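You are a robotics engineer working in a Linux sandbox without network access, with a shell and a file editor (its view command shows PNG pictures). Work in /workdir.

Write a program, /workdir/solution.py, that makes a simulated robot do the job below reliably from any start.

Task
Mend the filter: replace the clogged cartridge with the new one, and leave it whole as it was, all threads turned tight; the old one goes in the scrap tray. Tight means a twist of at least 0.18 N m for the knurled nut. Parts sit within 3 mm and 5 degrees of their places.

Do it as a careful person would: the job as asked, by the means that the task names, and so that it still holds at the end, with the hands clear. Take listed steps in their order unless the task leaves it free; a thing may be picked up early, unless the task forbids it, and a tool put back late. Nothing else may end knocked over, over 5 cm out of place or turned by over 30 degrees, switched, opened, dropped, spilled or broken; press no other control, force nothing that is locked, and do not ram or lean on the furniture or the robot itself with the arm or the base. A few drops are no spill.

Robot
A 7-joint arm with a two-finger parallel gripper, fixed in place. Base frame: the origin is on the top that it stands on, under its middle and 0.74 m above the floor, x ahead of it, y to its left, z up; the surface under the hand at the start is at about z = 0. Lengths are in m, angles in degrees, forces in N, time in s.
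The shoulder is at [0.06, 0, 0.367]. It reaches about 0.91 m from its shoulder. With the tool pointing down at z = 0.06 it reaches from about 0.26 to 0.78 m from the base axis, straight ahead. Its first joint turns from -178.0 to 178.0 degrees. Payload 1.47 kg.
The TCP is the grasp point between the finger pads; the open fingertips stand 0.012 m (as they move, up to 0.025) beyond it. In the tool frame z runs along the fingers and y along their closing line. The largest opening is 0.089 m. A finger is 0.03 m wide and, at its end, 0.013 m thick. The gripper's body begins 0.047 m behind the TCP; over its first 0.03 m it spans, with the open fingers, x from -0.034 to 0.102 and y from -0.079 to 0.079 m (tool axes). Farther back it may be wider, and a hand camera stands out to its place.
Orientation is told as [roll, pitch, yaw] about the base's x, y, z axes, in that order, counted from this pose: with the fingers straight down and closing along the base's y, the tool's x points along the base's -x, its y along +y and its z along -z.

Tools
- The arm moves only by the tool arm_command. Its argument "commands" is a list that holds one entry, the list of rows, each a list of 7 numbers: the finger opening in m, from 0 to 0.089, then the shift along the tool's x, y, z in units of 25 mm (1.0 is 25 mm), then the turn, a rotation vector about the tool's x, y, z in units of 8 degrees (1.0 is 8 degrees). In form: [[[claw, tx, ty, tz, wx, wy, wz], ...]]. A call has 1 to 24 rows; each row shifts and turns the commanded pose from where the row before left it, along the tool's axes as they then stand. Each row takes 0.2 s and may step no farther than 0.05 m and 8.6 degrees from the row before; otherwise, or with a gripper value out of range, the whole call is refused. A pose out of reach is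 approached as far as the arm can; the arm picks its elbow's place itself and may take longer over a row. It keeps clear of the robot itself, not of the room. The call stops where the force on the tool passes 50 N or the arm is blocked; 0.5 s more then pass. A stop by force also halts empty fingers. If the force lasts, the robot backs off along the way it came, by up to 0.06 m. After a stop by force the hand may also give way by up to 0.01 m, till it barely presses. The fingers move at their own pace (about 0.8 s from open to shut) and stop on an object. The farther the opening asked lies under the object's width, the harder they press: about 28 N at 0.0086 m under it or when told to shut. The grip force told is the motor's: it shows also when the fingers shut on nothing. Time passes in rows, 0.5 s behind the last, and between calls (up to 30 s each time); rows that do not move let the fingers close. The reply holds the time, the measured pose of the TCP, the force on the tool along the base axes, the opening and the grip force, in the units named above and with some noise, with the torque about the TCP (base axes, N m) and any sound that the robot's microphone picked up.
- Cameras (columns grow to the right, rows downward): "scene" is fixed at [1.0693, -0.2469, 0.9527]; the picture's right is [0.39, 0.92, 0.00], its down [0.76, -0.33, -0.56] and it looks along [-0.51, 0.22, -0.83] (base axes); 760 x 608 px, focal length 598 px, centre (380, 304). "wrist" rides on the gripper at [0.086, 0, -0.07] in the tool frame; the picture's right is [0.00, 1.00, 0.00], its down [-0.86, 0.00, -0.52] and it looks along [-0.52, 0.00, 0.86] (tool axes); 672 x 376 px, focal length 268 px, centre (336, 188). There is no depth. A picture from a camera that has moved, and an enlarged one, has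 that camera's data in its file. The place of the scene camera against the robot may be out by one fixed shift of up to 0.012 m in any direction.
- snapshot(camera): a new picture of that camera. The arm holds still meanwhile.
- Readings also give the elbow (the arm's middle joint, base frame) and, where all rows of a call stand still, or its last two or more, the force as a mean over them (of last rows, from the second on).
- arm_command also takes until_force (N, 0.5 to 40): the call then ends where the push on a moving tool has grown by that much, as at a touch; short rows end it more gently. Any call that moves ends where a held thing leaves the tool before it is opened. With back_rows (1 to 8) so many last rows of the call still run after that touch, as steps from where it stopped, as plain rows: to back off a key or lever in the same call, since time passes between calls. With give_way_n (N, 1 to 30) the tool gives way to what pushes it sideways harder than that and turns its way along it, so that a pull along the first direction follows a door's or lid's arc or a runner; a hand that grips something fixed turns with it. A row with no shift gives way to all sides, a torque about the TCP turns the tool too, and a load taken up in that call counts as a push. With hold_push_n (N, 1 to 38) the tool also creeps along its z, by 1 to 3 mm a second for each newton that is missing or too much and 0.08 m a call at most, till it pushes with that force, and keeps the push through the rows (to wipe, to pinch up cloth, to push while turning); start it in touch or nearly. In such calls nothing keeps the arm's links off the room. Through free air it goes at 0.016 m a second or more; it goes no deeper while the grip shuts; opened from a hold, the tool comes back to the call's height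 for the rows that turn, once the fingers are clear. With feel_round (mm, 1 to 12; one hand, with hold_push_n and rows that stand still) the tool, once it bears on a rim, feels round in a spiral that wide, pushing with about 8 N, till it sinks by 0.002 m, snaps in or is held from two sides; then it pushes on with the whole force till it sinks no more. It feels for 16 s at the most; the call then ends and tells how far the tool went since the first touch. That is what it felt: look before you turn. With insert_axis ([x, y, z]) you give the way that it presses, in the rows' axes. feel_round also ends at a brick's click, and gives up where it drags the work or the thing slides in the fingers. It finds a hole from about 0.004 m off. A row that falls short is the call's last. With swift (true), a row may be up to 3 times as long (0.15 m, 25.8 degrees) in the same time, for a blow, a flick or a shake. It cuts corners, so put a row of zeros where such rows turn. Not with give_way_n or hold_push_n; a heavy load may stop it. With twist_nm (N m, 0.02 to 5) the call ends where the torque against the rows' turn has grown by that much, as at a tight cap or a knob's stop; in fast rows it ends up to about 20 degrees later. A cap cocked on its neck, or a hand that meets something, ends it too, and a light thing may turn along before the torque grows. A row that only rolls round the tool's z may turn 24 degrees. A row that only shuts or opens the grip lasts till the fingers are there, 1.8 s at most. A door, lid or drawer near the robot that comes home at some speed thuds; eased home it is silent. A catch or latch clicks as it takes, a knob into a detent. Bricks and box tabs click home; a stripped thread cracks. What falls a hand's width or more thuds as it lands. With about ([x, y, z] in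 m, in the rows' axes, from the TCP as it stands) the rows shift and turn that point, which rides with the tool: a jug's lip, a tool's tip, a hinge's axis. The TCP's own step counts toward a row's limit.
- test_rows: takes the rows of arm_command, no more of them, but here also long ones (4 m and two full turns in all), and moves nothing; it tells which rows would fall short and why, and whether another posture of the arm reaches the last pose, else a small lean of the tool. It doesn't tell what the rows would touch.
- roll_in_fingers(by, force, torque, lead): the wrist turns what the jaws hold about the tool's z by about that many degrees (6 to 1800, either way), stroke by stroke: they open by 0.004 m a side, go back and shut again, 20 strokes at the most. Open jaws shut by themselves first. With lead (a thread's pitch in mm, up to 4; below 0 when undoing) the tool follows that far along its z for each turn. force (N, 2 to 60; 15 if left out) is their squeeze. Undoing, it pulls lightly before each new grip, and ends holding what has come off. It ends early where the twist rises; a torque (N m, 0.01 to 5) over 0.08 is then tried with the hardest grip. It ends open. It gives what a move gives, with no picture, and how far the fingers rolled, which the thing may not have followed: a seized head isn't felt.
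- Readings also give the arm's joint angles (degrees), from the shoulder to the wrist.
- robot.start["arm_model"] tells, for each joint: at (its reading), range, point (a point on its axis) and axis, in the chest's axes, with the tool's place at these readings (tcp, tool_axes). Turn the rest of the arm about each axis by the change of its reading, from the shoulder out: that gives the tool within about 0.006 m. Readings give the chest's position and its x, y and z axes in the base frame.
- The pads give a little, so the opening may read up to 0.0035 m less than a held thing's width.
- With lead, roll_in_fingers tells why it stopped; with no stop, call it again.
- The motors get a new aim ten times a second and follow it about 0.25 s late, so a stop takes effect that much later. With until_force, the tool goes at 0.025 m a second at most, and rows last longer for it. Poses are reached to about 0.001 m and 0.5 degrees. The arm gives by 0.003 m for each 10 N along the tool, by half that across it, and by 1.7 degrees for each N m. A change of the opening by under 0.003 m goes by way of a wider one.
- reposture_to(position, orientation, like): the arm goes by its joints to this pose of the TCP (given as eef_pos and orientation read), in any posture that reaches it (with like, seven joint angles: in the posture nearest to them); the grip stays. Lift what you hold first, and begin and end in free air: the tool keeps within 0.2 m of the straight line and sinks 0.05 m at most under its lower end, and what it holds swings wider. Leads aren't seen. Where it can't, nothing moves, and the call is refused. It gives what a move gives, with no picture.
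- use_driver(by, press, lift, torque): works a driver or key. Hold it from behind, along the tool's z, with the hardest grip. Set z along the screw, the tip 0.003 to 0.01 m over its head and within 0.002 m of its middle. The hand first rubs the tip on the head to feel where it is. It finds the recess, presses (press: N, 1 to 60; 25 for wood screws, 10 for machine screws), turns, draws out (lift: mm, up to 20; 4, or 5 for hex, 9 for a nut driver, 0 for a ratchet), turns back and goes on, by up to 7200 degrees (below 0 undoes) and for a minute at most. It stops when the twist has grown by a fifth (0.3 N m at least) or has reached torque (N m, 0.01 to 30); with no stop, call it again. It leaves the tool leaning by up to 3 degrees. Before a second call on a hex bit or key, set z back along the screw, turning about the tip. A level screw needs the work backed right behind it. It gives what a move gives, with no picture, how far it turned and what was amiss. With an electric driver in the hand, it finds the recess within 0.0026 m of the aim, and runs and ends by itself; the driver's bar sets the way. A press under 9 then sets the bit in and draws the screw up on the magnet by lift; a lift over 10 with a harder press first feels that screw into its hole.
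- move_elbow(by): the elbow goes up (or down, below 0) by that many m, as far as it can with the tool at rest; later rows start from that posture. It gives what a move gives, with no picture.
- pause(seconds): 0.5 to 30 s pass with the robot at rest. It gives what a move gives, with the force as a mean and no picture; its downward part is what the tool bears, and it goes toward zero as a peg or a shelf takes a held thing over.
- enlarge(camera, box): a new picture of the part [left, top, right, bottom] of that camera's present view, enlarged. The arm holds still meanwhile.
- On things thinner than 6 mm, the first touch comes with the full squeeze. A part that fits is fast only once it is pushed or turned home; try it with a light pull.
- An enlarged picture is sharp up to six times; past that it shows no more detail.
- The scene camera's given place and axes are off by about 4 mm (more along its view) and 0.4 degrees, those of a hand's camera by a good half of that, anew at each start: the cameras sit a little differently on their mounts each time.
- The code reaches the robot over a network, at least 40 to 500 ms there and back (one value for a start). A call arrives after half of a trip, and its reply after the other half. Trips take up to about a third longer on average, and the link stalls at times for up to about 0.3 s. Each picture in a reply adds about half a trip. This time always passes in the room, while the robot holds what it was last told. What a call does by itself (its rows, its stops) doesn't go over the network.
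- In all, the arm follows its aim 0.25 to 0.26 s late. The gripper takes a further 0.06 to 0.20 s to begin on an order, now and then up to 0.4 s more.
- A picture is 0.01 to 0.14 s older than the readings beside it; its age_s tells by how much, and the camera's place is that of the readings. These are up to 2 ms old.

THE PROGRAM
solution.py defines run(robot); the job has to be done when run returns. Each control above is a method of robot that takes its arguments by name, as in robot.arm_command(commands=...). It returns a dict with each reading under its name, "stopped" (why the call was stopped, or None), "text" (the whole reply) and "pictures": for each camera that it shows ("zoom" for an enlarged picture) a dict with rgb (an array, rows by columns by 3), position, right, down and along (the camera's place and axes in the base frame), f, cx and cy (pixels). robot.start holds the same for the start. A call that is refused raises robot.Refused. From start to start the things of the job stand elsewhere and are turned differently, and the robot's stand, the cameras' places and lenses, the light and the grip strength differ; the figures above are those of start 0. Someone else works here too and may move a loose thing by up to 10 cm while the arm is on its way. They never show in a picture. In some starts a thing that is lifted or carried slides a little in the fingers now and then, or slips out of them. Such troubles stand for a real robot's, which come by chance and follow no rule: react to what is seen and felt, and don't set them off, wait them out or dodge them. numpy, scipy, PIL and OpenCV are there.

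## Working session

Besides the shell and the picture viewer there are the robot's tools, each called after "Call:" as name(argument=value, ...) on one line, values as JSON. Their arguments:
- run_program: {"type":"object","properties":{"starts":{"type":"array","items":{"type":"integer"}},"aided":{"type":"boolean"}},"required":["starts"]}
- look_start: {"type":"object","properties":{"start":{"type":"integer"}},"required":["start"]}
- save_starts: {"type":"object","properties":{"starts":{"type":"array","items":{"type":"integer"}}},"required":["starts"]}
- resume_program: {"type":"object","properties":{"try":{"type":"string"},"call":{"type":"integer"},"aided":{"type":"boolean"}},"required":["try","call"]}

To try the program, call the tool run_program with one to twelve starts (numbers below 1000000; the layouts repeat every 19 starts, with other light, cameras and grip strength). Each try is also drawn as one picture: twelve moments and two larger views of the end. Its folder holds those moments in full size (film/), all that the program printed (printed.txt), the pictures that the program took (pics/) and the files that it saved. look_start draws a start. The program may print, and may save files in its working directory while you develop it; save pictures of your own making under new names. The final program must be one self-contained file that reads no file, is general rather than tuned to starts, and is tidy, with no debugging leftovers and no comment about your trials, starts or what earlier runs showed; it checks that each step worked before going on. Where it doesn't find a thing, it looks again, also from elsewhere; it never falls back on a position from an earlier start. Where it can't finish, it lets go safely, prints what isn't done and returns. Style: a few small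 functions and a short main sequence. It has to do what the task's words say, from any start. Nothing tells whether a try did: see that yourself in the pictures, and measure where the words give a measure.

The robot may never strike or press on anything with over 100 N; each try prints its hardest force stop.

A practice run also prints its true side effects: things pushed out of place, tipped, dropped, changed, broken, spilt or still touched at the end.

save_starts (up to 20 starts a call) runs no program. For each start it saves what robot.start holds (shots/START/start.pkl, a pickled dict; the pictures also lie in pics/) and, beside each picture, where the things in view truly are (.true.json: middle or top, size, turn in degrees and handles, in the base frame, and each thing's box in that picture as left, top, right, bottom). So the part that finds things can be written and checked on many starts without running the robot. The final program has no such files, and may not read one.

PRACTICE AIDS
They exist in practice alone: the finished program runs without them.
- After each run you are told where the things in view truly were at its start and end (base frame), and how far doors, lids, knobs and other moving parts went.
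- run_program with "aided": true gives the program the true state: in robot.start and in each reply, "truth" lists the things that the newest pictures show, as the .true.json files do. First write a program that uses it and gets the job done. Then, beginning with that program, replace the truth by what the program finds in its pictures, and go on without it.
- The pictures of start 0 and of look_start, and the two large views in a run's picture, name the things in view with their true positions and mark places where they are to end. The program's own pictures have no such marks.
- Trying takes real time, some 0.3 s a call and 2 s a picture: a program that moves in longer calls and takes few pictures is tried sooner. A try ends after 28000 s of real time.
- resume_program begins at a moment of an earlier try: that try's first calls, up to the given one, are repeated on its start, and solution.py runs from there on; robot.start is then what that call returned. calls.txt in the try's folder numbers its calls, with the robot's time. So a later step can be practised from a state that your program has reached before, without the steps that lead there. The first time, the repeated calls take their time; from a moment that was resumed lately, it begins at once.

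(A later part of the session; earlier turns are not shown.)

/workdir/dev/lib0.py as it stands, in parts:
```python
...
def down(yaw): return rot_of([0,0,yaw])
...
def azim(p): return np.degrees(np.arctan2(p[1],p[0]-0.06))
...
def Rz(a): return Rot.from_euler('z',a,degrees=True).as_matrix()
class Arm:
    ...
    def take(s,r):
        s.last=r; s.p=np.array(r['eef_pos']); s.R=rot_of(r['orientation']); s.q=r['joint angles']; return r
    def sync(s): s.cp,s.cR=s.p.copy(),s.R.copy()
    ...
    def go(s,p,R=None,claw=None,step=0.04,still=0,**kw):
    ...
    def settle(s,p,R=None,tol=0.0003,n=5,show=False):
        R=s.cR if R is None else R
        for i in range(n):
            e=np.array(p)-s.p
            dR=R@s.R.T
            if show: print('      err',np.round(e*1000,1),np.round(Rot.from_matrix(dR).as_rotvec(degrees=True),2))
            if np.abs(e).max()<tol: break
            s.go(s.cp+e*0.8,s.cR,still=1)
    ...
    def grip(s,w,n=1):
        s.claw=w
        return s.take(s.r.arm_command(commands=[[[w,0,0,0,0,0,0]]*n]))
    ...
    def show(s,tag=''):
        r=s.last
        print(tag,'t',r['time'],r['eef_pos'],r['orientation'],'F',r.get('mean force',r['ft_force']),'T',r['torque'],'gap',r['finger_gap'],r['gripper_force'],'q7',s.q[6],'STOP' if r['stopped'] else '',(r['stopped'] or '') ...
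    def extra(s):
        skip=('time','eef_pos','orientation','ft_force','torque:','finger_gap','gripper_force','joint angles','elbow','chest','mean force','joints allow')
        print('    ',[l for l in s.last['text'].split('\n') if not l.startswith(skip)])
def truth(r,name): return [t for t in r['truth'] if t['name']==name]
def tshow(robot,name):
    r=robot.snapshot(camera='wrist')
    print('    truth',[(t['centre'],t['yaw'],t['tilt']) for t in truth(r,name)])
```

Call:
run_program(starts=[0], aided=true)

```text
start 0: the program ran to its end; ended at 278 s after 134 calls; force stops 6, the hardest at 62 N; side effects: pf hood is still touched; picture: runs/009_start0/film.png
truly, at the start (base frame, m): new cartridge middle [0.699, -0.058, 0.035], turned -28.0 degrees; filter hood middle [0.55, 0.02, 0.09], turned 0.0 degrees; knurled nut middle [0.486, 0.02, 0.133], turned 0.0 degrees; knurled nut middle [0.614, 0.02, 0.133], turned 0.0 degrees; clogged cartridge middle [0.55, 0.02, 0.065], turned 0.0 degrees; scrap tray top [0.847, -0.001, 0.004], turned 14.0 degrees; leaflet middle [0.237, 0.383, 0.133], turned 13.0 degrees
truly, at the end (base frame, m): new cartridge middle [0.699, -0.058, 0.035], turned -28.0 degrees; filter hood middle [0.547, 0.02, 0.101], turned 0.0 degrees; knurled nut middle [0.409, -0.05, 0.008], turned -81.0 degrees; knurled nut middle [0.614, 0.02, 0.138], turned 117.0 degrees; clogged cartridge middle [0.549, 0.019, 0.065], turned -2.0 degrees; scrap tray top [0.847, -0.001, 0.004], turned 14.0 degrees; scrap tray middle [0.847, -0.001, 0.018], turned 14.0 degrees
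208.9 [0.6114, 0.0204, 0.1891] [-0.1, 0.1, -18.0] F [-0.9, -0.1, 0.3] T [0.0, 0.01, -0.02] gap 0.0 22.4 q7 -128.2 STOP stopped in row 6: the held thing left the tool; the commande
    truth [([0.409, -0.05, 0.008], -81.0, 0), ([0.614, 0.02, 0.138], 117.0, 0)]
carry t 214.6 [0.4108, 0.0093, 0.1874] [-0.2, -0.1, -179.9] F [0.2, 0.5, 0.3] T [0.01, 0.0, 0.0] gap 0.0 22.1 q7 18.6  
touch t 218.4 [0.4189, 0.011, 0.0538] [-0.3, 3.7, 179.9] F [0.1, 0.1, 0.0] T [0.01, -0.02, -0.02] gap 0.0 21.9 q7 -44.7 STOP stopped in row 3: the force on the tool changed by as much a
    truth [([0.409, -0.05, 0.008], -81.0, 0), ([0.614, 0.02, 0.138], 117.0, 0)]
knob t 231.3 [0.5504, 0.0188, 0.153] [0.9, 0.1, 90.3] F [0.7, -0.4, 0.1] T [-0.01, 0.02, 0.01] gap 0.0451 0.1 q7 61.9  
empty t 234.3 [0.5506, 0.0189, 0.1532] [0.9, 0.1, 90.3] F [0.1, 0.0, 0.07] T [0.0, 0.01, -0.03] gap 0.0451 0.1 q7 61.9  
grip t 236.0 [0.5507, 0.0189, 0.1533] [0.9, 0.1, 90.3] F [0.18, 0.03, 0.19] T [0.03, -0.01, 0.04] gap 0.0258 28.0 q7 61.9  
lift t 238.6 [0.5509, 0.0201, 0.1623] [0.9, -0.1, 90.3] F [0.3, 0.1, -1.7] T [0.04, -0.01, 0.01] gap 0.0258 28.0 q7 63.1 STOP stopped in row 5: the force on the tool changed by as much a
weigh t 241.5 [0.5513, 0.02, 0.162] [0.6, 0.2, 90.3] F [-0.37, 0.06, -2.85] T [0.02, 0.04, -0.01] gap 0.0258 27.7 q7 63.1  
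    truth [([0.549, 0.02, 0.098], 0.0, 3)]
lift t 243.6 [0.5524, 0.0201, 0.1708] [1.1, 0.4, 90.4] F [0.0, 0.4, -2.1] T [-0.05, -0.03, 0.01] gap 0.0261 27.5 q7 63.8 STOP stopped in row 3: the force on the tool passed its limit at 
    truth [([0.547, 0.02, 0.101], 0.0, 6)]
touch t 249.2 [0.5484, 0.0249, 0.1699] [-1.7, 2.0, 89.5] F [1.1, -0.8, -2.6] T [0.0, 0.02, -0.03] gap 0.0252 28.2 q7 65.0 STOP stopped in row 3: the force on the tool changed by as much a
    truth [([0.549, 0.019, 0.09], 0.0, 0)]
cart t 264.8 [0.55, 0.0213, 0.1416] [0.2, -0.1, -179.8] F [-0.4, 0.5, 1.3] T [-0.07, 0.0, 0.0] gap 0.0756 0.3 q7 -18.8 STOP stopped in row 4: the force on the tool changed by as much a
grip t 266.7 [0.5529, 0.0204, 0.1498] [-0.1, 0.2, 179.9] F [-1.84, 0.0, 12.44] T [-0.37, 0.33, -0.23] gap 0.026 28.3 q7 -19.1  
lift t 269.6 [0.5519, 0.0204, 0.1498] [0.0, 0.1, 180.0] F [-0.7, -0.7, 1.0] T [0.03, 0.04, -0.02] gap 0.026 27.1 q7 -19.4 STOP stopped in row 6: the force on the tool changed by as much a
weigh t 272.6 [0.5511, 0.0208, 0.1498] [0.0, 0.1, -179.9] F [0.66, -0.65, 0.15] T [-0.05, -0.01, 0.03] gap 0.026 28.0 q7 -19.4  
    truth [([0.549, 0.02, 0.065], -1.0, 0)]
```

```bash
cd /workdir; D=$(ls -d runs/* | tail -1); cut -c1-200 $D/printed.txt | head -42; ls $D/pics/*.png | xargs -n1 basename | tr '\n' ' '
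```

```text
rep t 6.7 [0.5504, 0.0198, 0.3305] [0.1, 0.1, 179.8] F [-0.3, 0.8, 0.5] T [0.02, 0.01, 0.0] gap 0.0887 0.0 q7 2.4  
[5.3, 3.9, -3.0, 111.9, 0.1, 64.2, 2.4]
      err [ 1.9 -1.2  1. ] [-0.13  0.05 -0.01]
      err [ 0.   0.5 -0.2] [-0.13  0.05 -0.01]
      err [-0.4 -0.6 -0.1] [-0.13  0.05 -0.01]
      err [-0.8  1.1  0.1] [-0.13  0.05 -0.01]
      err [-0.2 -0.7  0.2] [-0.13  0.05 -0.01]
at nut t 20.0 [0.4858, 0.0192, 0.1531] [0.1, -0.1, 22.7] F [0.0, 0.1, 0.5] T [-0.01, 0.02, 0.01] gap 0.0394 0.0 q7 158.2  
 grip t 21.5 [0.4857, 0.0197, 0.1532] [0.1, -0.1, 22.7] F [-0.27, 0.65, 0.33] T [0.03, 0.01, 0.0] gap 0.0278 28.1 q7 158.2  
 break t 24.5 [0.4858, 0.0196, 0.1532] [0.0, 0.0, 42.7] F [-2.1, 1.5, 1.6] T [-0.01, -0.06, 0.01] gap 0.0278 27.9 q7 138.9  
 turned t 28.0 [0.4857, 0.0201, 0.1539] [-0.1, -0.1, -17.0] F [-1.8, 1.1, 3.9] T [-0.03, -0.01, -0.04] gap 0.0278 28.0 q7 -153.5  
 grip t 35.8 [0.4864, 0.02, 0.1546] [0.1, -0.2, 22.9] F [-0.23, 0.43, -0.07] T [0.02, 0.04, 0.02] gap 0.0279 27.7 q7 157.3  
 turned t 39.5 [0.4866, 0.0198, 0.1555] [-0.1, 0.0, -16.9] F [-4.0, 1.5, 4.3] T [0.01, 0.02, -0.07] gap 0.0279 28.5 q7 -153.6  
 grip t 47.9 [0.4855, 0.0198, 0.1548] [0.1, 0.1, 22.6] F [-0.7, 0.41, 0.53] T [-0.05, -0.01, -0.01] gap 0.0271 28.0 q7 157.9  
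 turned t 51.6 [0.4858, 0.02, 0.1554] [0.2, 0.2, -17.0] F [-5.2, 0.5, 3.0] T [0.0, 0.01, 0.0] gap 0.0271 27.9 q7 -154.4  
 grip t 59.8 [0.486, 0.0197, 0.1559] [0.3, 0.0, 22.9] F [-0.62, 1.1, 0.32] T [0.04, 0.04, -0.01] gap 0.0274 27.9 q7 157.3  
 turned t 63.6 [0.486, 0.0199, 0.1568] [0.2, 0.1, -17.1] F [-3.4, 1.3, 3.6] T [0.02, 0.05, -0.03] gap 0.0274 27.7 q7 -155.4  
 grip t 72.3 [0.4864, 0.0201, 0.1571] [0.0, -0.1, 22.9] F [-0.17, 0.4, 0.03] T [0.05, 0.01, 0.0] gap 0.028 27.3 q7 157.4  
 turned t 76.1 [0.4864, 0.0199, 0.1581] [0.0, -0.1, -17.1] F [-1.9, -0.6, 2.1] T [-0.02, 0.04, -0.04] gap 0.028 27.5 q7 -155.7  
 grip t 84.0 [0.486, 0.0198, 0.1567] [0.2, -0.1, 23.0] F [-0.08, 0.05, 0.13] T [0.06, 0.02, 0.03] gap 0.0272 27.6 q7 156.4  
 turned t 87.8 [0.4861, 0.02, 0.1578] [0.1, 0.0, -17.1] F [-2.8, 2.4, 0.1] T [-0.01, 0.01, -0.03] gap 0.0272 28.3 q7 -156.4  
  pull t 90.2 [0.4861, 0.0199, 0.1578] [0.1, 0.1, -17.4] F [-1.59, 1.73, -4.84] T [-0.02, 0.0, 0.01] gap 0.0272 27.9 q7 -156.2  
    truth [([0.486, 0.02, 0.138], 121.0, 0), ([0.614, 0.02, 0.133], 0.0, 0)]
 grip t 100.8 [0.4854, 0.0196, 0.1583] [-0.1, -0.1, 22.6] F [-0.21, 0.14, 0.19] T [0.02, 0.03, 0.0] gap 0.0278 28.0 q7 157.4  
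 turned t 104.5 [0.4859, 0.02, 0.159] [-0.2, 0.2, -16.8] F [-6.8, 0.9, 4.5] T [0.01, 0.08, 0.0] gap 0.0278 27.9 q7 -156.4  
  pull t 106.9 [0.4863, 0.0203, 0.1601] [-0.2, 0.1, -17.1] F [-2.52, 0.03, -0.89] T [-0.01, 0.08, 0.0] gap 0.0278 28.1 q7 -156.3  
    truth [([0.486, 0.02, 0.141], 81.0, 0), ([0.614, 0.02, 0.133], 0.0, 0)]
lift t 109.7 [0.486, 0.0199, 0.1916] [-0.1, -0.1, -17.2] F [0.1, -0.2, 0.5] T [0.02, 0.05, 0.01] gap 0.0278 27.8 q7 -158.2  
    truth [([0.487, 0.019, 0.172], 81.0, 0), ([0.614, 0.02, 0.133], 0.0, 0)]
carry t 115.3 [0.4103, -0.05, 0.1915] [0.0, 0.2, -179.8] F [0.2, 0.3, -0.4] T [-0.02, 0.03, 0.03] gap 0.0278 28.1 q7 -11.1  
touch t 119.4 [0.4097, -0.0495, 0.028] [0.0, 0.2, -179.6] F [-0.7, -0.5, 0.2] T [0.01, 0.02, 0.02] gap 0.0278 28.1 q7 5.6 STOP stopped in row 7: the force on the tool changed by as much a
    truth [([0.409, -0.05, 0.008], -81.0, 0), ([0.614, 0.02, 0.133], 0.0, 0)]
      err [-2.4  1.   0.4] [-0.07 -0.35  0.07]
      err [-1.1  0.6 -0.4] [-0.11 -0.26  0.07]
      err [ 0.3  0.  -0.2] [-0.11 -0.26  0.07]
at nut t 134.5 [0.6137, 0.02, 0.1532] [0.2, 0.2, 22.0] F [0.9, 0.7, 0.8] T [0.03, -0.02, 0.01] gap 0.0398 0.1 q7 164.2  
 grip t 136.1 [0.6139, 0.0197, 0.1532] [0.1, 0.2, 22.0] F [0.07, -0.32, 0.13] T [-0.03, 0.01, -0.02] gap 0.0278 27.5 q7 164.3  
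 break t 139.0 [0.6138, 0.0197, 0.1533] [0.0, 0.1, 41.8] F [4.7, 0.7, 0.7] T [-0.01, 0.03, -0.04] gap 0.0278 28.0 q7 147.1  
 turned t 142.9 [0.6136, 0.02, 0.1542] [0.1, -0.1, -18.0] F [3.5, -0.5, -0.2] T [-0.19, -0.07, -0.01] gap 0.0278 28.2 q7 -126.2  
 grip t 151.5 [0.6123, 0.0192, 0.1542] [0.1, 0.2, 21.8] F [-0.38, -0.07, 0.23] T [0.0, -0.01, 0.01] gap 0.0281 28.3 q7 164.8  
 turned t 155.4 [0.6123, 0.0202, 0.155] [0.2, 0.2, -18.1] F [0.3, 3.6, 1.0] T [-0.06, 0.05, -0.04] gap 0.0281 27.9 q7 -126.6  
 grip t 163.6 [0.6126, 0.0192, 0.1538] [0.2, 0.1, 21.9] F [0.65, -0.6, -0.02] T [-0.02, -0.02, 0.06] gap 0.0272 27.7 q7 164.1  
000_scene.png 000_wrist.png 053_wrist.png 064_wrist.png 066_wrist.png 074_wrist.png 075_zoom.png 117_wrist.png 120_wrist.png 127_wrist.png 128_zoom.png 131_zoom.png 136_wrist.png 139_wrist.png 141_wrist.png 142_zoom.png 149_wrist.png 151_wrist.png 152_zoom.png 154_wrist.png 158_wrist.png 162_wrist.png 164_zoom.png 165_wrist.png 
```

```bash
cd /workdir; D=$(ls -d runs/* | tail -1); cut -c1-200 $D/printed.txt | sed -n 43,58p
```

```text
 turned t 167.3 [0.6124, 0.0203, 0.1546] [0.1, -0.2, -18.2] F [5.1, 0.2, -0.7] T [0.1, -0.08, -0.01] gap 0.0272 27.8 q7 -126.0  
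 grip t 175.7 [0.6119, 0.019, 0.1553] [0.2, 0.2, 22.0] F [0.44, -0.64, 0.08] T [-0.04, -0.02, 0.0] gap 0.0275 27.9 q7 164.0  
 turned t 179.6 [0.6119, 0.0205, 0.156] [-0.1, 0.0, -18.1] F [-0.8, -1.2, 2.7] T [0.0, 0.02, -0.05] gap 0.0275 28.2 q7 -126.5  
 grip t 187.5 [0.6137, 0.0197, 0.1572] [0.0, -0.1, 22.1] F [0.45, -0.94, -0.11] T [-0.01, 0.0, -0.01] gap 0.0282 28.0 q7 164.7  
 turned t 191.2 [0.6134, 0.0202, 0.1582] [0.1, -0.3, -18.0] F [5.8, -0.4, 0.3] T [-0.08, -0.14, 0.01] gap 0.0282 27.5 q7 -126.5  
 grip t 199.7 [0.6125, 0.019, 0.1581] [0.0, 0.1, 21.8] F [0.08, -0.09, -0.02] T [0.02, -0.03, 0.0] gap 0.0275 27.3 q7 164.2  
 turned t 203.6 [0.6125, 0.0203, 0.1589] [0.1, 0.1, -18.1] F [0.0, 1.0, 1.0] T [0.21, -0.12, -0.03] gap 0.0275 28.0 q7 -126.7  
  pull t 205.9 [0.6125, 0.0203, 0.1589] [0.0, 0.1, -18.0] F [2.88, 2.54, -2.16] T [0.12, -0.11, 0.07] gap 0.0275 27.9 q7 -126.8  
    truth [([0.409, -0.05, 0.008], -81.0, 0), ([0.614, 0.02, 0.138], 118.0, 0)]
lift t 208.9 [0.6114, 0.0204, 0.1891] [-0.1, 0.1, -18.0] F [-0.9, -0.1, 0.3] T [0.0, 0.01, -0.02] gap 0.0 22.4 q7 -128.2 STOP stopped in row 6: the held thing left the tool; the commande
    truth [([0.409, -0.05, 0.008], -81.0, 0), ([0.614, 0.02, 0.138], 117.0, 0)]
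carry t 214.6 [0.4108, 0.0093, 0.1874] [-0.2, -0.1, -179.9] F [0.2, 0.5, 0.3] T [0.01, 0.0, 0.0] gap 0.0 22.1 q7 18.6  
touch t 218.4 [0.4189, 0.011, 0.0538] [-0.3, 3.7, 179.9] F [0.1, 0.1, 0.0] T [0.01, -0.02, -0.02] gap 0.0 21.9 q7 -44.7 STOP stopped in row 3: the force on the tool changed by as much a
    truth [([0.409, -0.05, 0.008], -81.0, 0), ([0.614, 0.02, 0.138], 117.0, 0)]
knob t 231.3 [0.5504, 0.0188, 0.153] [0.9, 0.1, 90.3] F [0.7, -0.4, 0.1] T [-0.01, 0.02, 0.01] gap 0.0451 0.1 q7 61.9  
empty t 234.3 [0.5506, 0.0189, 0.1532] [0.9, 0.1, 90.3] F [0.1, 0.0, 0.07] T [0.0, 0.01, -0.03] gap 0.0451 0.1 q7 61.9  
```

```bash
cd /workdir; cat > /tmp/m2.py <<'E'
import json,pickle,numpy as np,cv2
from PIL import Image
tiles=[]
for s in range(19):
    st=pickle.load(open(f'shots/{s}/start.pkl','rb'))
    T={}
    for th in json.load(open(f'shots/{s}/pics/000_scene.true.json'))['things']: T.setdefault(th['name'],th)
    c=np.array(T['filter hood']['centre'][:2]); a=np.radians(T['filter hood']['yaw'])
    R=np.array([[np.cos(a),-np.sin(a)],[np.sin(a),np.cos(a)]])
    loc=lambda p: np.round(R.T@(np.array(p[:2])-c),3)
    print(s,'base',loc([0,0]),'shoulder',loc([.06,0]),'cart',loc(T['new cartridge']['centre']),'tray',loc(T['scrap tray']['top']), 'r cart %.3f tray %.3f'%(np.hypot(T['new cartridge']['centre'][0]-.06,T['new cartridge']['centre'][1]),np.hypot(T['scrap tray']['top'][0]-.06,T['scrap tray']['top'][1])), 'leaf',loc(T['leaflet']['centre']) if 'leaflet' in T else '')
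    p=st['pictures']['scene']
    u,v=np.meshgrid(np.arange(-.45,.45,.0022),np.arange(.4,-.2,-.0022))
    P=np.stack([c[0]+R[0,0]*u+R[0,1]*v,c[1]+R[1,0]*u+R[1,1]*v,0*u],-1)-p['position']
    z=P@p['along']
    im=cv2.remap(p['rgb'],(p['cx']+p['f']*(P@p['right'])/z).astype('f4'),(p['cy']+p['f']*(P@p['down'])/z).astype('f4'),cv2.INTER_LINEAR)
    cv2.putText(im,str(s),(5,20),0,.7,(255,255,0),2)
    tiles.append(im)
tiles.append(tiles[0]*0)
Image.fromarray(np.vstack([np.hstack(tiles[i:i+4]) for i in range(0,20,4)])).save('/tmp/o.png')
E
python3 /tmp/m2.py
```

```text
0 base [-0.55 -0.02] shoulder [-0.49 -0.02] cart [ 0.149 -0.078] tray [ 0.297 -0.021] r cart 0.642 tray 0.787 leaf [-0.313  0.363]
1 base [-0.55  0.03] shoulder [-0.508 -0.013] cart [-0.155 -0.029] tray [0.193 0.052] r cart 0.353 tray 0.704 leaf 
2 base [0.55 0.28] shoulder [0.49 0.28] cart [-0.181  0.007] tray [ 0.262 -0.04 ] r cart 0.724 tray 0.393 leaf 
3 base [-0.45 -0.02] shoulder [-0.39 -0.02] cart [-0.147  0.046] tray [0.185 0.037] r cart 0.252 tray 0.578 leaf 
4 base [-0.55 -0.02] shoulder [-0.49 -0.02] cart [-0.046 -0.1  ] tray [0.24  0.039] r cart 0.451 tray 0.732 leaf [-0.183  0.275]
5 base [0.5  0.03] shoulder [0.457 0.073] cart [-0.065  0.116] tray [0.169 0.125] r cart 0.524 tray 0.293 leaf 
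6 base [ 0.55 -0.02] shoulder [0.508 0.023] cart [-0.136  0.077] tray [0.233 0.064] r cart 0.646 tray 0.277 leaf 
7 base [-0.55  0.18] shoulder [-0.508  0.222] cart [-0.221 -0.027] tray [0.235 0.058] r cart 0.380 tray 0.760 leaf 
8 base [-0.55 -0.02] shoulder [-0.508 -0.062] cart [-0.173 -0.   ] tray [0.217 0.028] r cart 0.341 tray 0.730 leaf 
9 base [0.55 0.18] shoulder [0.49 0.18] cart [-0.163 -0.025] tray [ 0.264 -0.045] r cart 0.684 tray 0.319 leaf 
10 base [-0.45  0.03] shoulder [-0.407 -0.013] cart [-0.182 -0.076] tray [0.257 0.11 ] r cart 0.234 tray 0.676 leaf [-0.231  0.397]
11 base [-0.55 -0.02] shoulder [-0.508 -0.062] cart [-0.177  0.026] tray [0.25 0.03] r cart 0.342 tray 0.763 leaf [-0.19  0.29]
12 base [-0.45  0.03] shoulder [-0.407 -0.013] cart [-0.08   0.172] tray [ 0.214 -0.058] r cart 0.376 tray 0.622 leaf 
13 base [0.55 0.18] shoulder [0.49 0.18] cart [-0.168 -0.092] tray [0.228 0.099] r cart 0.712 tray 0.274 leaf 
14 base [-0.4  -0.02] shoulder [-0.358  0.023] cart [-0.171 -0.068] tray [ 0.207 -0.029] r cart 0.207 tray 0.567 leaf 
15 base [ 0.55 -0.02] shoulder [ 0.508 -0.062] cart [-0.131  0.101] tray [0.233 0.121] r cart 0.659 tray 0.330 leaf 
16 base [-0.4  -0.02] shoulder [-0.4   0.04] cart [-0.183  0.018] tray [ 0.255 -0.03 ] r cart 0.218 tray 0.659 leaf [-0.242  0.288]
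17 base [-0.55 -0.02] shoulder [-0.49 -0.02] cart [-0.059  0.2  ] tray [0.294 0.025] r cart 0.484 tray 0.785 leaf 
18 base [-0.55 -0.02] shoulder [-0.49 -0.02] cart [-0.18   0.058] tray [0.273 0.065] r cart 0.320 tray 0.768 leaf [-0.282  0.319]
```

View /tmp/o.png

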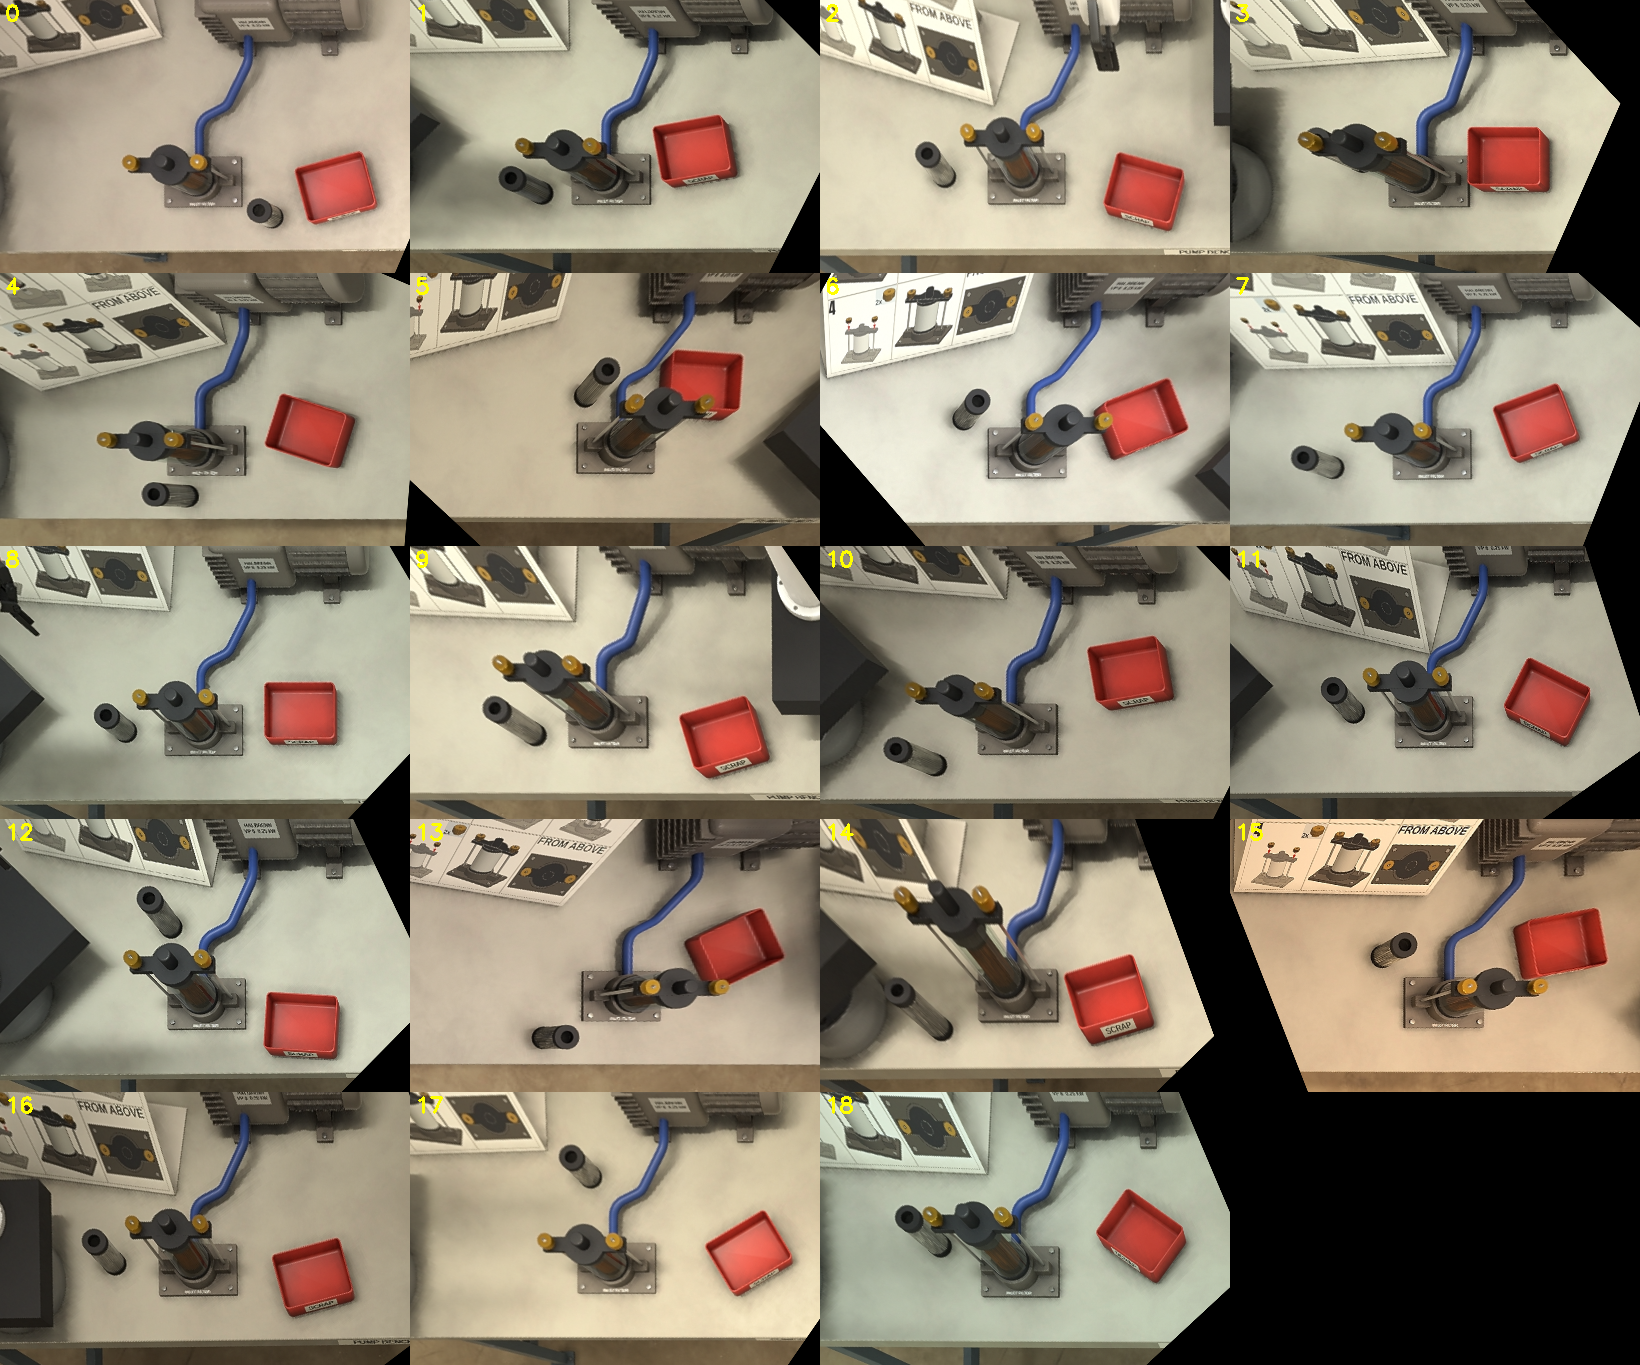

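```bash
cd /workdir; cat dev/lib0.py > solution.py; cat >> solution.py <<'E'
def run(robot):
    a=Arm(robot)
    a.go(a.p+[0,0,0.05])
    a.go([0.55,0.02,0.33],down(180)); a.show('rep'); print(a.q)
    a.go([0.55,0.02,0.22],still=3)
    def e(tag): print(tag,np.round((a.cp-[0.55,0.02,0.22])*1000,1),'err',np.round((a.p-a.cp)*1000,1),a.last['orientation'],a.q)
    e('0')
    for d,n in [([0,.3,0],5),([0,-.3,0],5),([.3,0,0],5),([-.3,0,0],5),([0,0,-2],6),([0,0,2],3),([0,0,-10],2)]:
        for i in range(n):
            a.go(a.cp+np.array(d)/1000,still=1); e('')
        print()
    for i in range(4):
        a.go(a.cp+[0,0,-0.002],step=0.001,until_force=4); e('uf')
E
```

```text
(no output)
```

Call:
run_program(starts=[0], aided=true)

```text
start 0: the program ran to its end; ended at 59 s after 38 calls; force stops 0; side effects: none; picture: runs/010_start0/film.png
truly, at the start (base frame, m): new cartridge middle [0.699, -0.058, 0.035], turned -28.0 degrees; filter hood middle [0.55, 0.02, 0.09], turned 0.0 degrees; knurled nut middle [0.486, 0.02, 0.133], turned 0.0 degrees; knurled nut middle [0.614, 0.02, 0.133], turned 0.0 degrees; clogged cartridge middle [0.55, 0.02, 0.065], turned 0.0 degrees; scrap tray top [0.847, -0.001, 0.004], turned 14.0 degrees; leaflet middle [0.237, 0.383, 0.133], turned 13.0 degrees
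truly, at the end (base frame, m): new cartridge middle [0.699, -0.058, 0.035], turned -28.0 degrees; filter hood middle [0.55, 0.02, 0.09], turned 0.0 degrees; knurled nut middle [0.486, 0.02, 0.133], turned 0.0 degrees; knurled nut middle [0.614, 0.02, 0.133], turned 0.0 degrees; clogged cartridge middle [0.55, 0.02, 0.065], turned 0.0 degrees; scrap tray top [0.847, -0.001, 0.004], turned 14.0 degrees; scrap tray middle [0.847, -0.001, 0.018], turned 14.0 degrees
0.2  0.6  0.2] [-0.1, 0.1, -180.0] [5.0, 11.6, -2.8, 121.3, 0.9, 47.0, 1.7]

 [0.3 0.  0. ] err [0.1 0.8 0.5] [-0.1, 0.1, -180.0] [5.0, 11.7, -2.7, 121.2, 0.9, 47.1, 1.7]
 [0.6 0.  0. ] err [-0.1  0.7  0.7] [-0.1, 0.1, -180.0] [5.0, 11.7, -2.7, 121.2, 0.9, 47.1, 1.7]
 [0.9 0.  0. ] err [0.7 0.  0.6] [-0.1, 0.1, -180.0] [5.0, 11.8, -2.8, 120.9, 0.9, 47.1, 1.7]
 [1.2 0.  0. ] err [0.4 0.1 0.7] [-0.1, 0.1, -180.0] [5.0, 11.8, -2.8, 121.0, 0.9, 47.1, 1.7]
 [1.5 0.  0. ] err [0.1 0.  0.7] [-0.1, 0.1, -180.0] [5.0, 11.8, -2.8, 121.0, 0.9, 47.1, 1.7]

 [1.2 0.  0. ] err [0.4 0.1 0.7] [-0.1, 0.1, -180.0] [5.0, 11.8, -2.8, 121.0, 0.9, 47.1, 1.7]
 [0.9 0.  0. ] err [0.7 0.1 0.7] [-0.1, 0.1, -180.0] [5.0, 11.8, -2.8, 121.0, 0.9, 47.1, 1.7]
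 [0.6 0.  0. ] err [-0.6  0.8 -0.5] [-0.1, 0.1, -180.0] [5.0, 11.7, -2.7, 121.4, 0.9, 46.9, 1.8]
 [0.3 0.  0. ] err [-0.2  0.7 -0.4] [-0.1, 0.1, -180.0] [5.0, 11.7, -2.7, 121.3, 0.9, 46.9, 1.8]
 [0. 0. 0.] err [ 0.1  0.7 -0.4] [-0.1, 0.1, -180.0] [5.0, 11.7, -2.7, 121.3, 0.9, 46.9, 1.8]

 [ 0.  0. -2.] err [0.7 1.9 0.5] [-0.1, 0.1, -180.0] [5.1, 11.9, -2.7, 121.3, 0.9, 46.7, 1.9]
 [ 0.  0. -4.] err [-0.2  0.5  0.5] [-0.1, 0.1, -180.0] [5.0, 12.0, -2.7, 121.5, 0.9, 46.4, 1.7]
 [ 0.  0. -6.] err [0.1 0.7 0.3] [-0.1, 0.1, -180.0] [5.0, 12.2, -2.7, 121.6, 0.9, 46.1, 1.7]
 [ 0.  0. -8.] err [0.1 0.7 0.3] [-0.1, 0.1, -180.0] [5.0, 12.4, -2.7, 121.7, 0.9, 45.8, 1.7]
 [  0.   0. -10.] err [0.1 0.4 0.5] [-0.1, 0.1, -180.0] [5.0, 12.6, -2.7, 121.8, 0.9, 45.5, 1.7]
 [  0.   0. -12.] err [-0.1  0.6  0.4] [-0.1, 0.1, -180.0] [5.0, 12.8, -2.7, 121.9, 0.9, 45.2, 1.7]

 [  0.   0. -10.] err [0.  0.5 0.9] [-0.1, 0.1, -180.0] [5.0, 12.5, -2.7, 121.8, 0.9, 45.5, 1.7]
 [ 0.  0. -8.] err [-0.2  0.4 -0.1] [-0.1, 0.1, -180.0] [5.0, 12.4, -2.7, 121.8, 0.9, 45.7, 1.7]
 [ 0.  0. -6.] err [-1.   1.3 -0.1] [-0.1, 0.1, -180.0] [5.1, 12.1, -2.7, 121.9, 0.9, 45.9, 1.8]

 [  0.   0. -16.] err [ 0.1  0.8 -0.2] [-0.1, 0.1, -180.0] [5.0, 13.3, -2.7, 122.1, 1.0, 44.5, 1.7]
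 [  0.   0. -26.] err [-0.1  0.2 -0.3] [-0.1, 0.1, -180.0] [4.9, 14.4, -2.6, 122.6, 1.1, 42.9, 1.5]

uf [  0.   0. -28.] err [0.  0.2 0.7] [-0.1, 0.1, -180.0] [4.9, 14.5, -2.6, 122.6, 1.1, 42.8, 1.5]
uf [  0.   0. -30.] err [0.3 2.  0. ] [-0.1, 0.1, -180.0] [5.0, 14.8, -2.6, 122.7, 1.1, 42.4, 1.7]
uf [  0.   0. -32.] err [ 0.5  0.3 -0.3] [-0.1, 0.1, -180.0] [4.9, 15.2, -2.6, 122.7, 1.1, 42.1, 1.5]
uf [  0.   0. -34.] err [ 0.3 -0.5 -0.6] [-0.1, 0.1, -180.0] [4.8, 15.4, -2.6, 122.8, 1.2, 41.7, 1.4]
```

```bash
cd /workdir; D=$(ls -d runs/* | tail -1); cut -c1-200 $D/printed.txt | head -24
```

```text
rep t 7.4 [0.5499, 0.0196, 0.3305] [-0.1, 0.1, -180.0] F [-0.3, 0.8, 0.5] T [0.02, 0.01, 0.0] gap 0.0887 0.0 q7 2.0  
[5.2, 3.8, -3.0, 112.0, 0.3, 64.1, 2.0]
0 [0. 0. 0.] err [1.3 0.2 0.2] [-0.1, 0.1, -180.0] [5.0, 11.9, -2.8, 121.0, 0.9, 47.1, 1.7]
 [0.  0.3 0. ] err [ 0.7  1.1 -0.3] [-0.1, 0.1, -180.0] [5.1, 11.8, -2.7, 121.2, 0.9, 46.9, 1.8]
 [0.  0.6 0. ] err [ 0.7  0.7 -0.4] [-0.1, 0.1, -180.0] [5.1, 11.8, -2.7, 121.2, 0.9, 46.9, 1.8]
 [0.  0.9 0. ] err [ 0.7  0.4 -0.4] [-0.1, 0.1, -180.0] [5.1, 11.8, -2.7, 121.2, 0.9, 46.9, 1.8]
 [0.  1.2 0. ] err [ 0.7  0.1 -0.4] [-0.1, 0.1, -180.0] [5.1, 11.8, -2.7, 121.2, 0.9, 46.9, 1.8]
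 [0.  1.5 0. ] err [ 0.5 -0.   0.7] [-0.1, 0.1, -180.0] [5.1, 11.7, -2.7, 121.1, 0.8, 47.1, 1.8]

 [0.  1.2 0. ] err [-0.5  0.5 -0.3] [-0.1, 0.1, -180.0] [5.1, 11.6, -2.7, 121.4, 0.8, 46.9, 1.9]
 [0.  0.9 0. ] err [-0.4  0.8  0.9] [-0.1, 0.1, -180.0] [5.1, 11.5, -2.7, 121.3, 0.8, 47.0, 1.9]
 [0.  0.6 0. ] err [-0.5  1.1  0.8] [-0.1, 0.1, -180.0] [5.1, 11.5, -2.7, 121.3, 0.8, 47.0, 1.9]
 [0.  0.3 0. ] err [0.  0.2 0.4] [-0.1, 0.1, -180.0] [5.0, 11.6, -2.8, 121.3, 0.9, 46.9, 1.7]
 [0. 0. 0.] err [-0.2  0.6  0.2] [-0.1, 0.1, -180.0] [5.0, 11.6, -2.8, 121.3, 0.9, 47.0, 1.7]

 [0.3 0.  0. ] err [0.1 0.8 0.5] [-0.1, 0.1, -180.0] [5.0, 11.7, -2.7, 121.2, 0.9, 47.1, 1.7]
 [0.6 0.  0. ] err [-0.1  0.7  0.7] [-0.1, 0.1, -180.0] [5.0, 11.7, -2.7, 121.2, 0.9, 47.1, 1.7]
 [0.9 0.  0. ] err [0.7 0.  0.6] [-0.1, 0.1, -180.0] [5.0, 11.8, -2.8, 120.9, 0.9, 47.1, 1.7]
 [1.2 0.  0. ] err [0.4 0.1 0.7] [-0.1, 0.1, -180.0] [5.0, 11.8, -2.8, 121.0, 0.9, 47.1, 1.7]
 [1.5 0.  0. ] err [0.1 0.  0.7] [-0.1, 0.1, -180.0] [5.0, 11.8, -2.8, 121.0, 0.9, 47.1, 1.7]

 [1.2 0.  0. ] err [0.4 0.1 0.7] [-0.1, 0.1, -180.0] [5.0, 11.8, -2.8, 121.0, 0.9, 47.1, 1.7]
 [0.9 0.  0. ] err [0.7 0.1 0.7] [-0.1, 0.1, -180.0] [5.0, 11.8, -2.8, 121.0, 0.9, 47.1, 1.7]
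 [0.6 0.  0. ] err [-0.6  0.8 -0.5] [-0.1, 0.1, -180.0] [5.0, 11.7, -2.7, 121.4, 0.9, 46.9, 1.8]
```

```bash
cd /workdir; cat dev/lib0.py > solution.py; cat >> solution.py <<'E'
def die(m): print('DIE',m); raise SystemExit
def zoom(a,P,half):
    p=a.r.snapshot(camera='wrist')['pictures']['wrist']
    d=np.array(P)-p['position']; z=d@p['along']; u=p['cx']+p['f']*(d@p['right'])/z; v=p['cy']+p['f']*(d@p['down'])/z; h=p['f']*half/z
    a.r.enlarge(camera='wrist',box=[float(max(0,u-h)),float(max(0,v-h)),float(min(672,u+h)),float(min(376,v+h))])
def undo(a,xy):
    R=down(azim(xy)+180-70)
    a.go([*xy,0.19],R,claw=0.04)
    a.go([*xy,0.153],step=0.01,until_force=8); a.settle([*xy,0.153],tol=0.0006,n=2); a.show('at nut')
    for i in range(6):
        a.take(a.r.roll_in_fingers(by=-1800,force=25,lead=-1.0)); a.sync(); a.show('roll'); a.extra(); tshow(a.r,'knurled nut'); print(a.q)
        if a.last['finger_gap']<0.03: break
        a.claw=0.04
        a.go([*xy,a.p[2]],R,still=1); a.show('align')
    else: die('not off')
    a.claw=0.0
    a.go(a.p+[0,0,0.03],step=0.005,until_force=10); a.show('lift'); tshow(a.r,'knurled nut')
    if a.last['stopped']: die('lift')
def park(a,xy):
    a.go([*xy,a.cp[2]],down(azim(xy)+180)); a.show('carry')
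    if a.last['stopped']: die('carry')
    a.go([*xy,0.045])
    a.go([*xy,0.02],step=0.002,until_force=3); a.show('touch')
    a.grip(0.05)
    a.go([*xy,0.07]); tshow(a.r,'knurled nut'); zoom(a,[*xy,0.016],0.025)
    a.go([*xy,0.2])
def run(robot):
    a=Arm(robot)
    h=truth(robot.start,'filter hood')[0]; c=np.array(h['centre'][:2]); fy=h['yaw']
    W=lambda x,y: c+Rz(fy)[:2,:2]@[x,y]
    cart=np.array(truth(robot.start,'new cartridge')[0]['centre'][:2])
    spots=[W(-.15,-.07),W(-.16,0),W(-.13,.13)] if cart[0]>.69 and cart[1]<0 else [W(.13,.11),W(.18,.11),W(-.09,.13)]
    a.go([*a.p[:2],0.42])
    nat=azim(c)+180
    a.go([*c,0.36],down(nat)); a.show('rep'); print(a.q); robot.snapshot(camera='wrist')
    for dy,z in [(90,.36),(90,.2),(30,.2),(-30,.2),(-90,.2),(-90,.36),(0,.25)]:
        a.go([*c,z],down(nat+dy),still=1); robot.snapshot(camera='wrist')
        if z<.3: zoom(a,[*W(.064,0),.141],.022); zoom(a,[*W(-.064,0),.141],.022)
    print(a.q)
    studs=[W(-.064,0),W(.064,0)]
    for s,p in zip(studs,spots):
        undo(a,s); park(a,p)
    Rh=down(fy+90)
    a.go([*c,0.2],Rh,claw=0.045,still=1); zoom(a,[*c,.14],.085)
    a.go([*c,0.154],step=0.01,still=1); a.show('knob')
    a.grip(0.0); a.show('grip')
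    zoom(a,[*c,.125],.085)
    a.go([*c,0.19],step=0.005,until_force=15); a.show('lift')
    if a.last['stopped']: die('hood')
    a.take(robot.pause(seconds=2)); a.show('weigh')
    tshow(robot,'filter hood')
    a.go([*c,0.29],step=0.02); a.show('lift');tshow(robot,'filter hood');zoom(a,[*c,.26],.085)
    p=spots[2]
    a.go([*p,0.29]); a.go([*p,0.14]); a.go([*p,0.11],step=0.002,until_force=4); a.show('touch')
    a.grip(0.05); a.go([*p,0.2]); tshow(robot,'filter hood')
    a.go([*c,0.2],claw=0.075,still=1); zoom(a,[*c,.11],.085)
    for s in studs: zoom(a,[*s,.14],.012)
    a.go([*c,0.2],down(fy+180*round((nat-fy)/180)),still=1); robot.snapshot(camera='wrist')
    a.go([*c,0.105],step=0.02,until_force=5); a.show('cart')
    if a.last['stopped']: die('cart')
    a.grip(0.0); a.show('grip'); robot.snapshot(camera='wrist')
    a.go([*c,0.13],step=0.002,until_force=25); a.show('lift')
    a.take(robot.pause(seconds=2)); a.show('weigh')
    a.go([*c,0.24]); tshow(robot,'clogged cartridge')
    a.go([*W(0,-.08),0.24],down(fy+90)); robot.snapshot(camera='wrist'); zoom(a,[*c,.03],.05)
E
```

```text
(no output)
```

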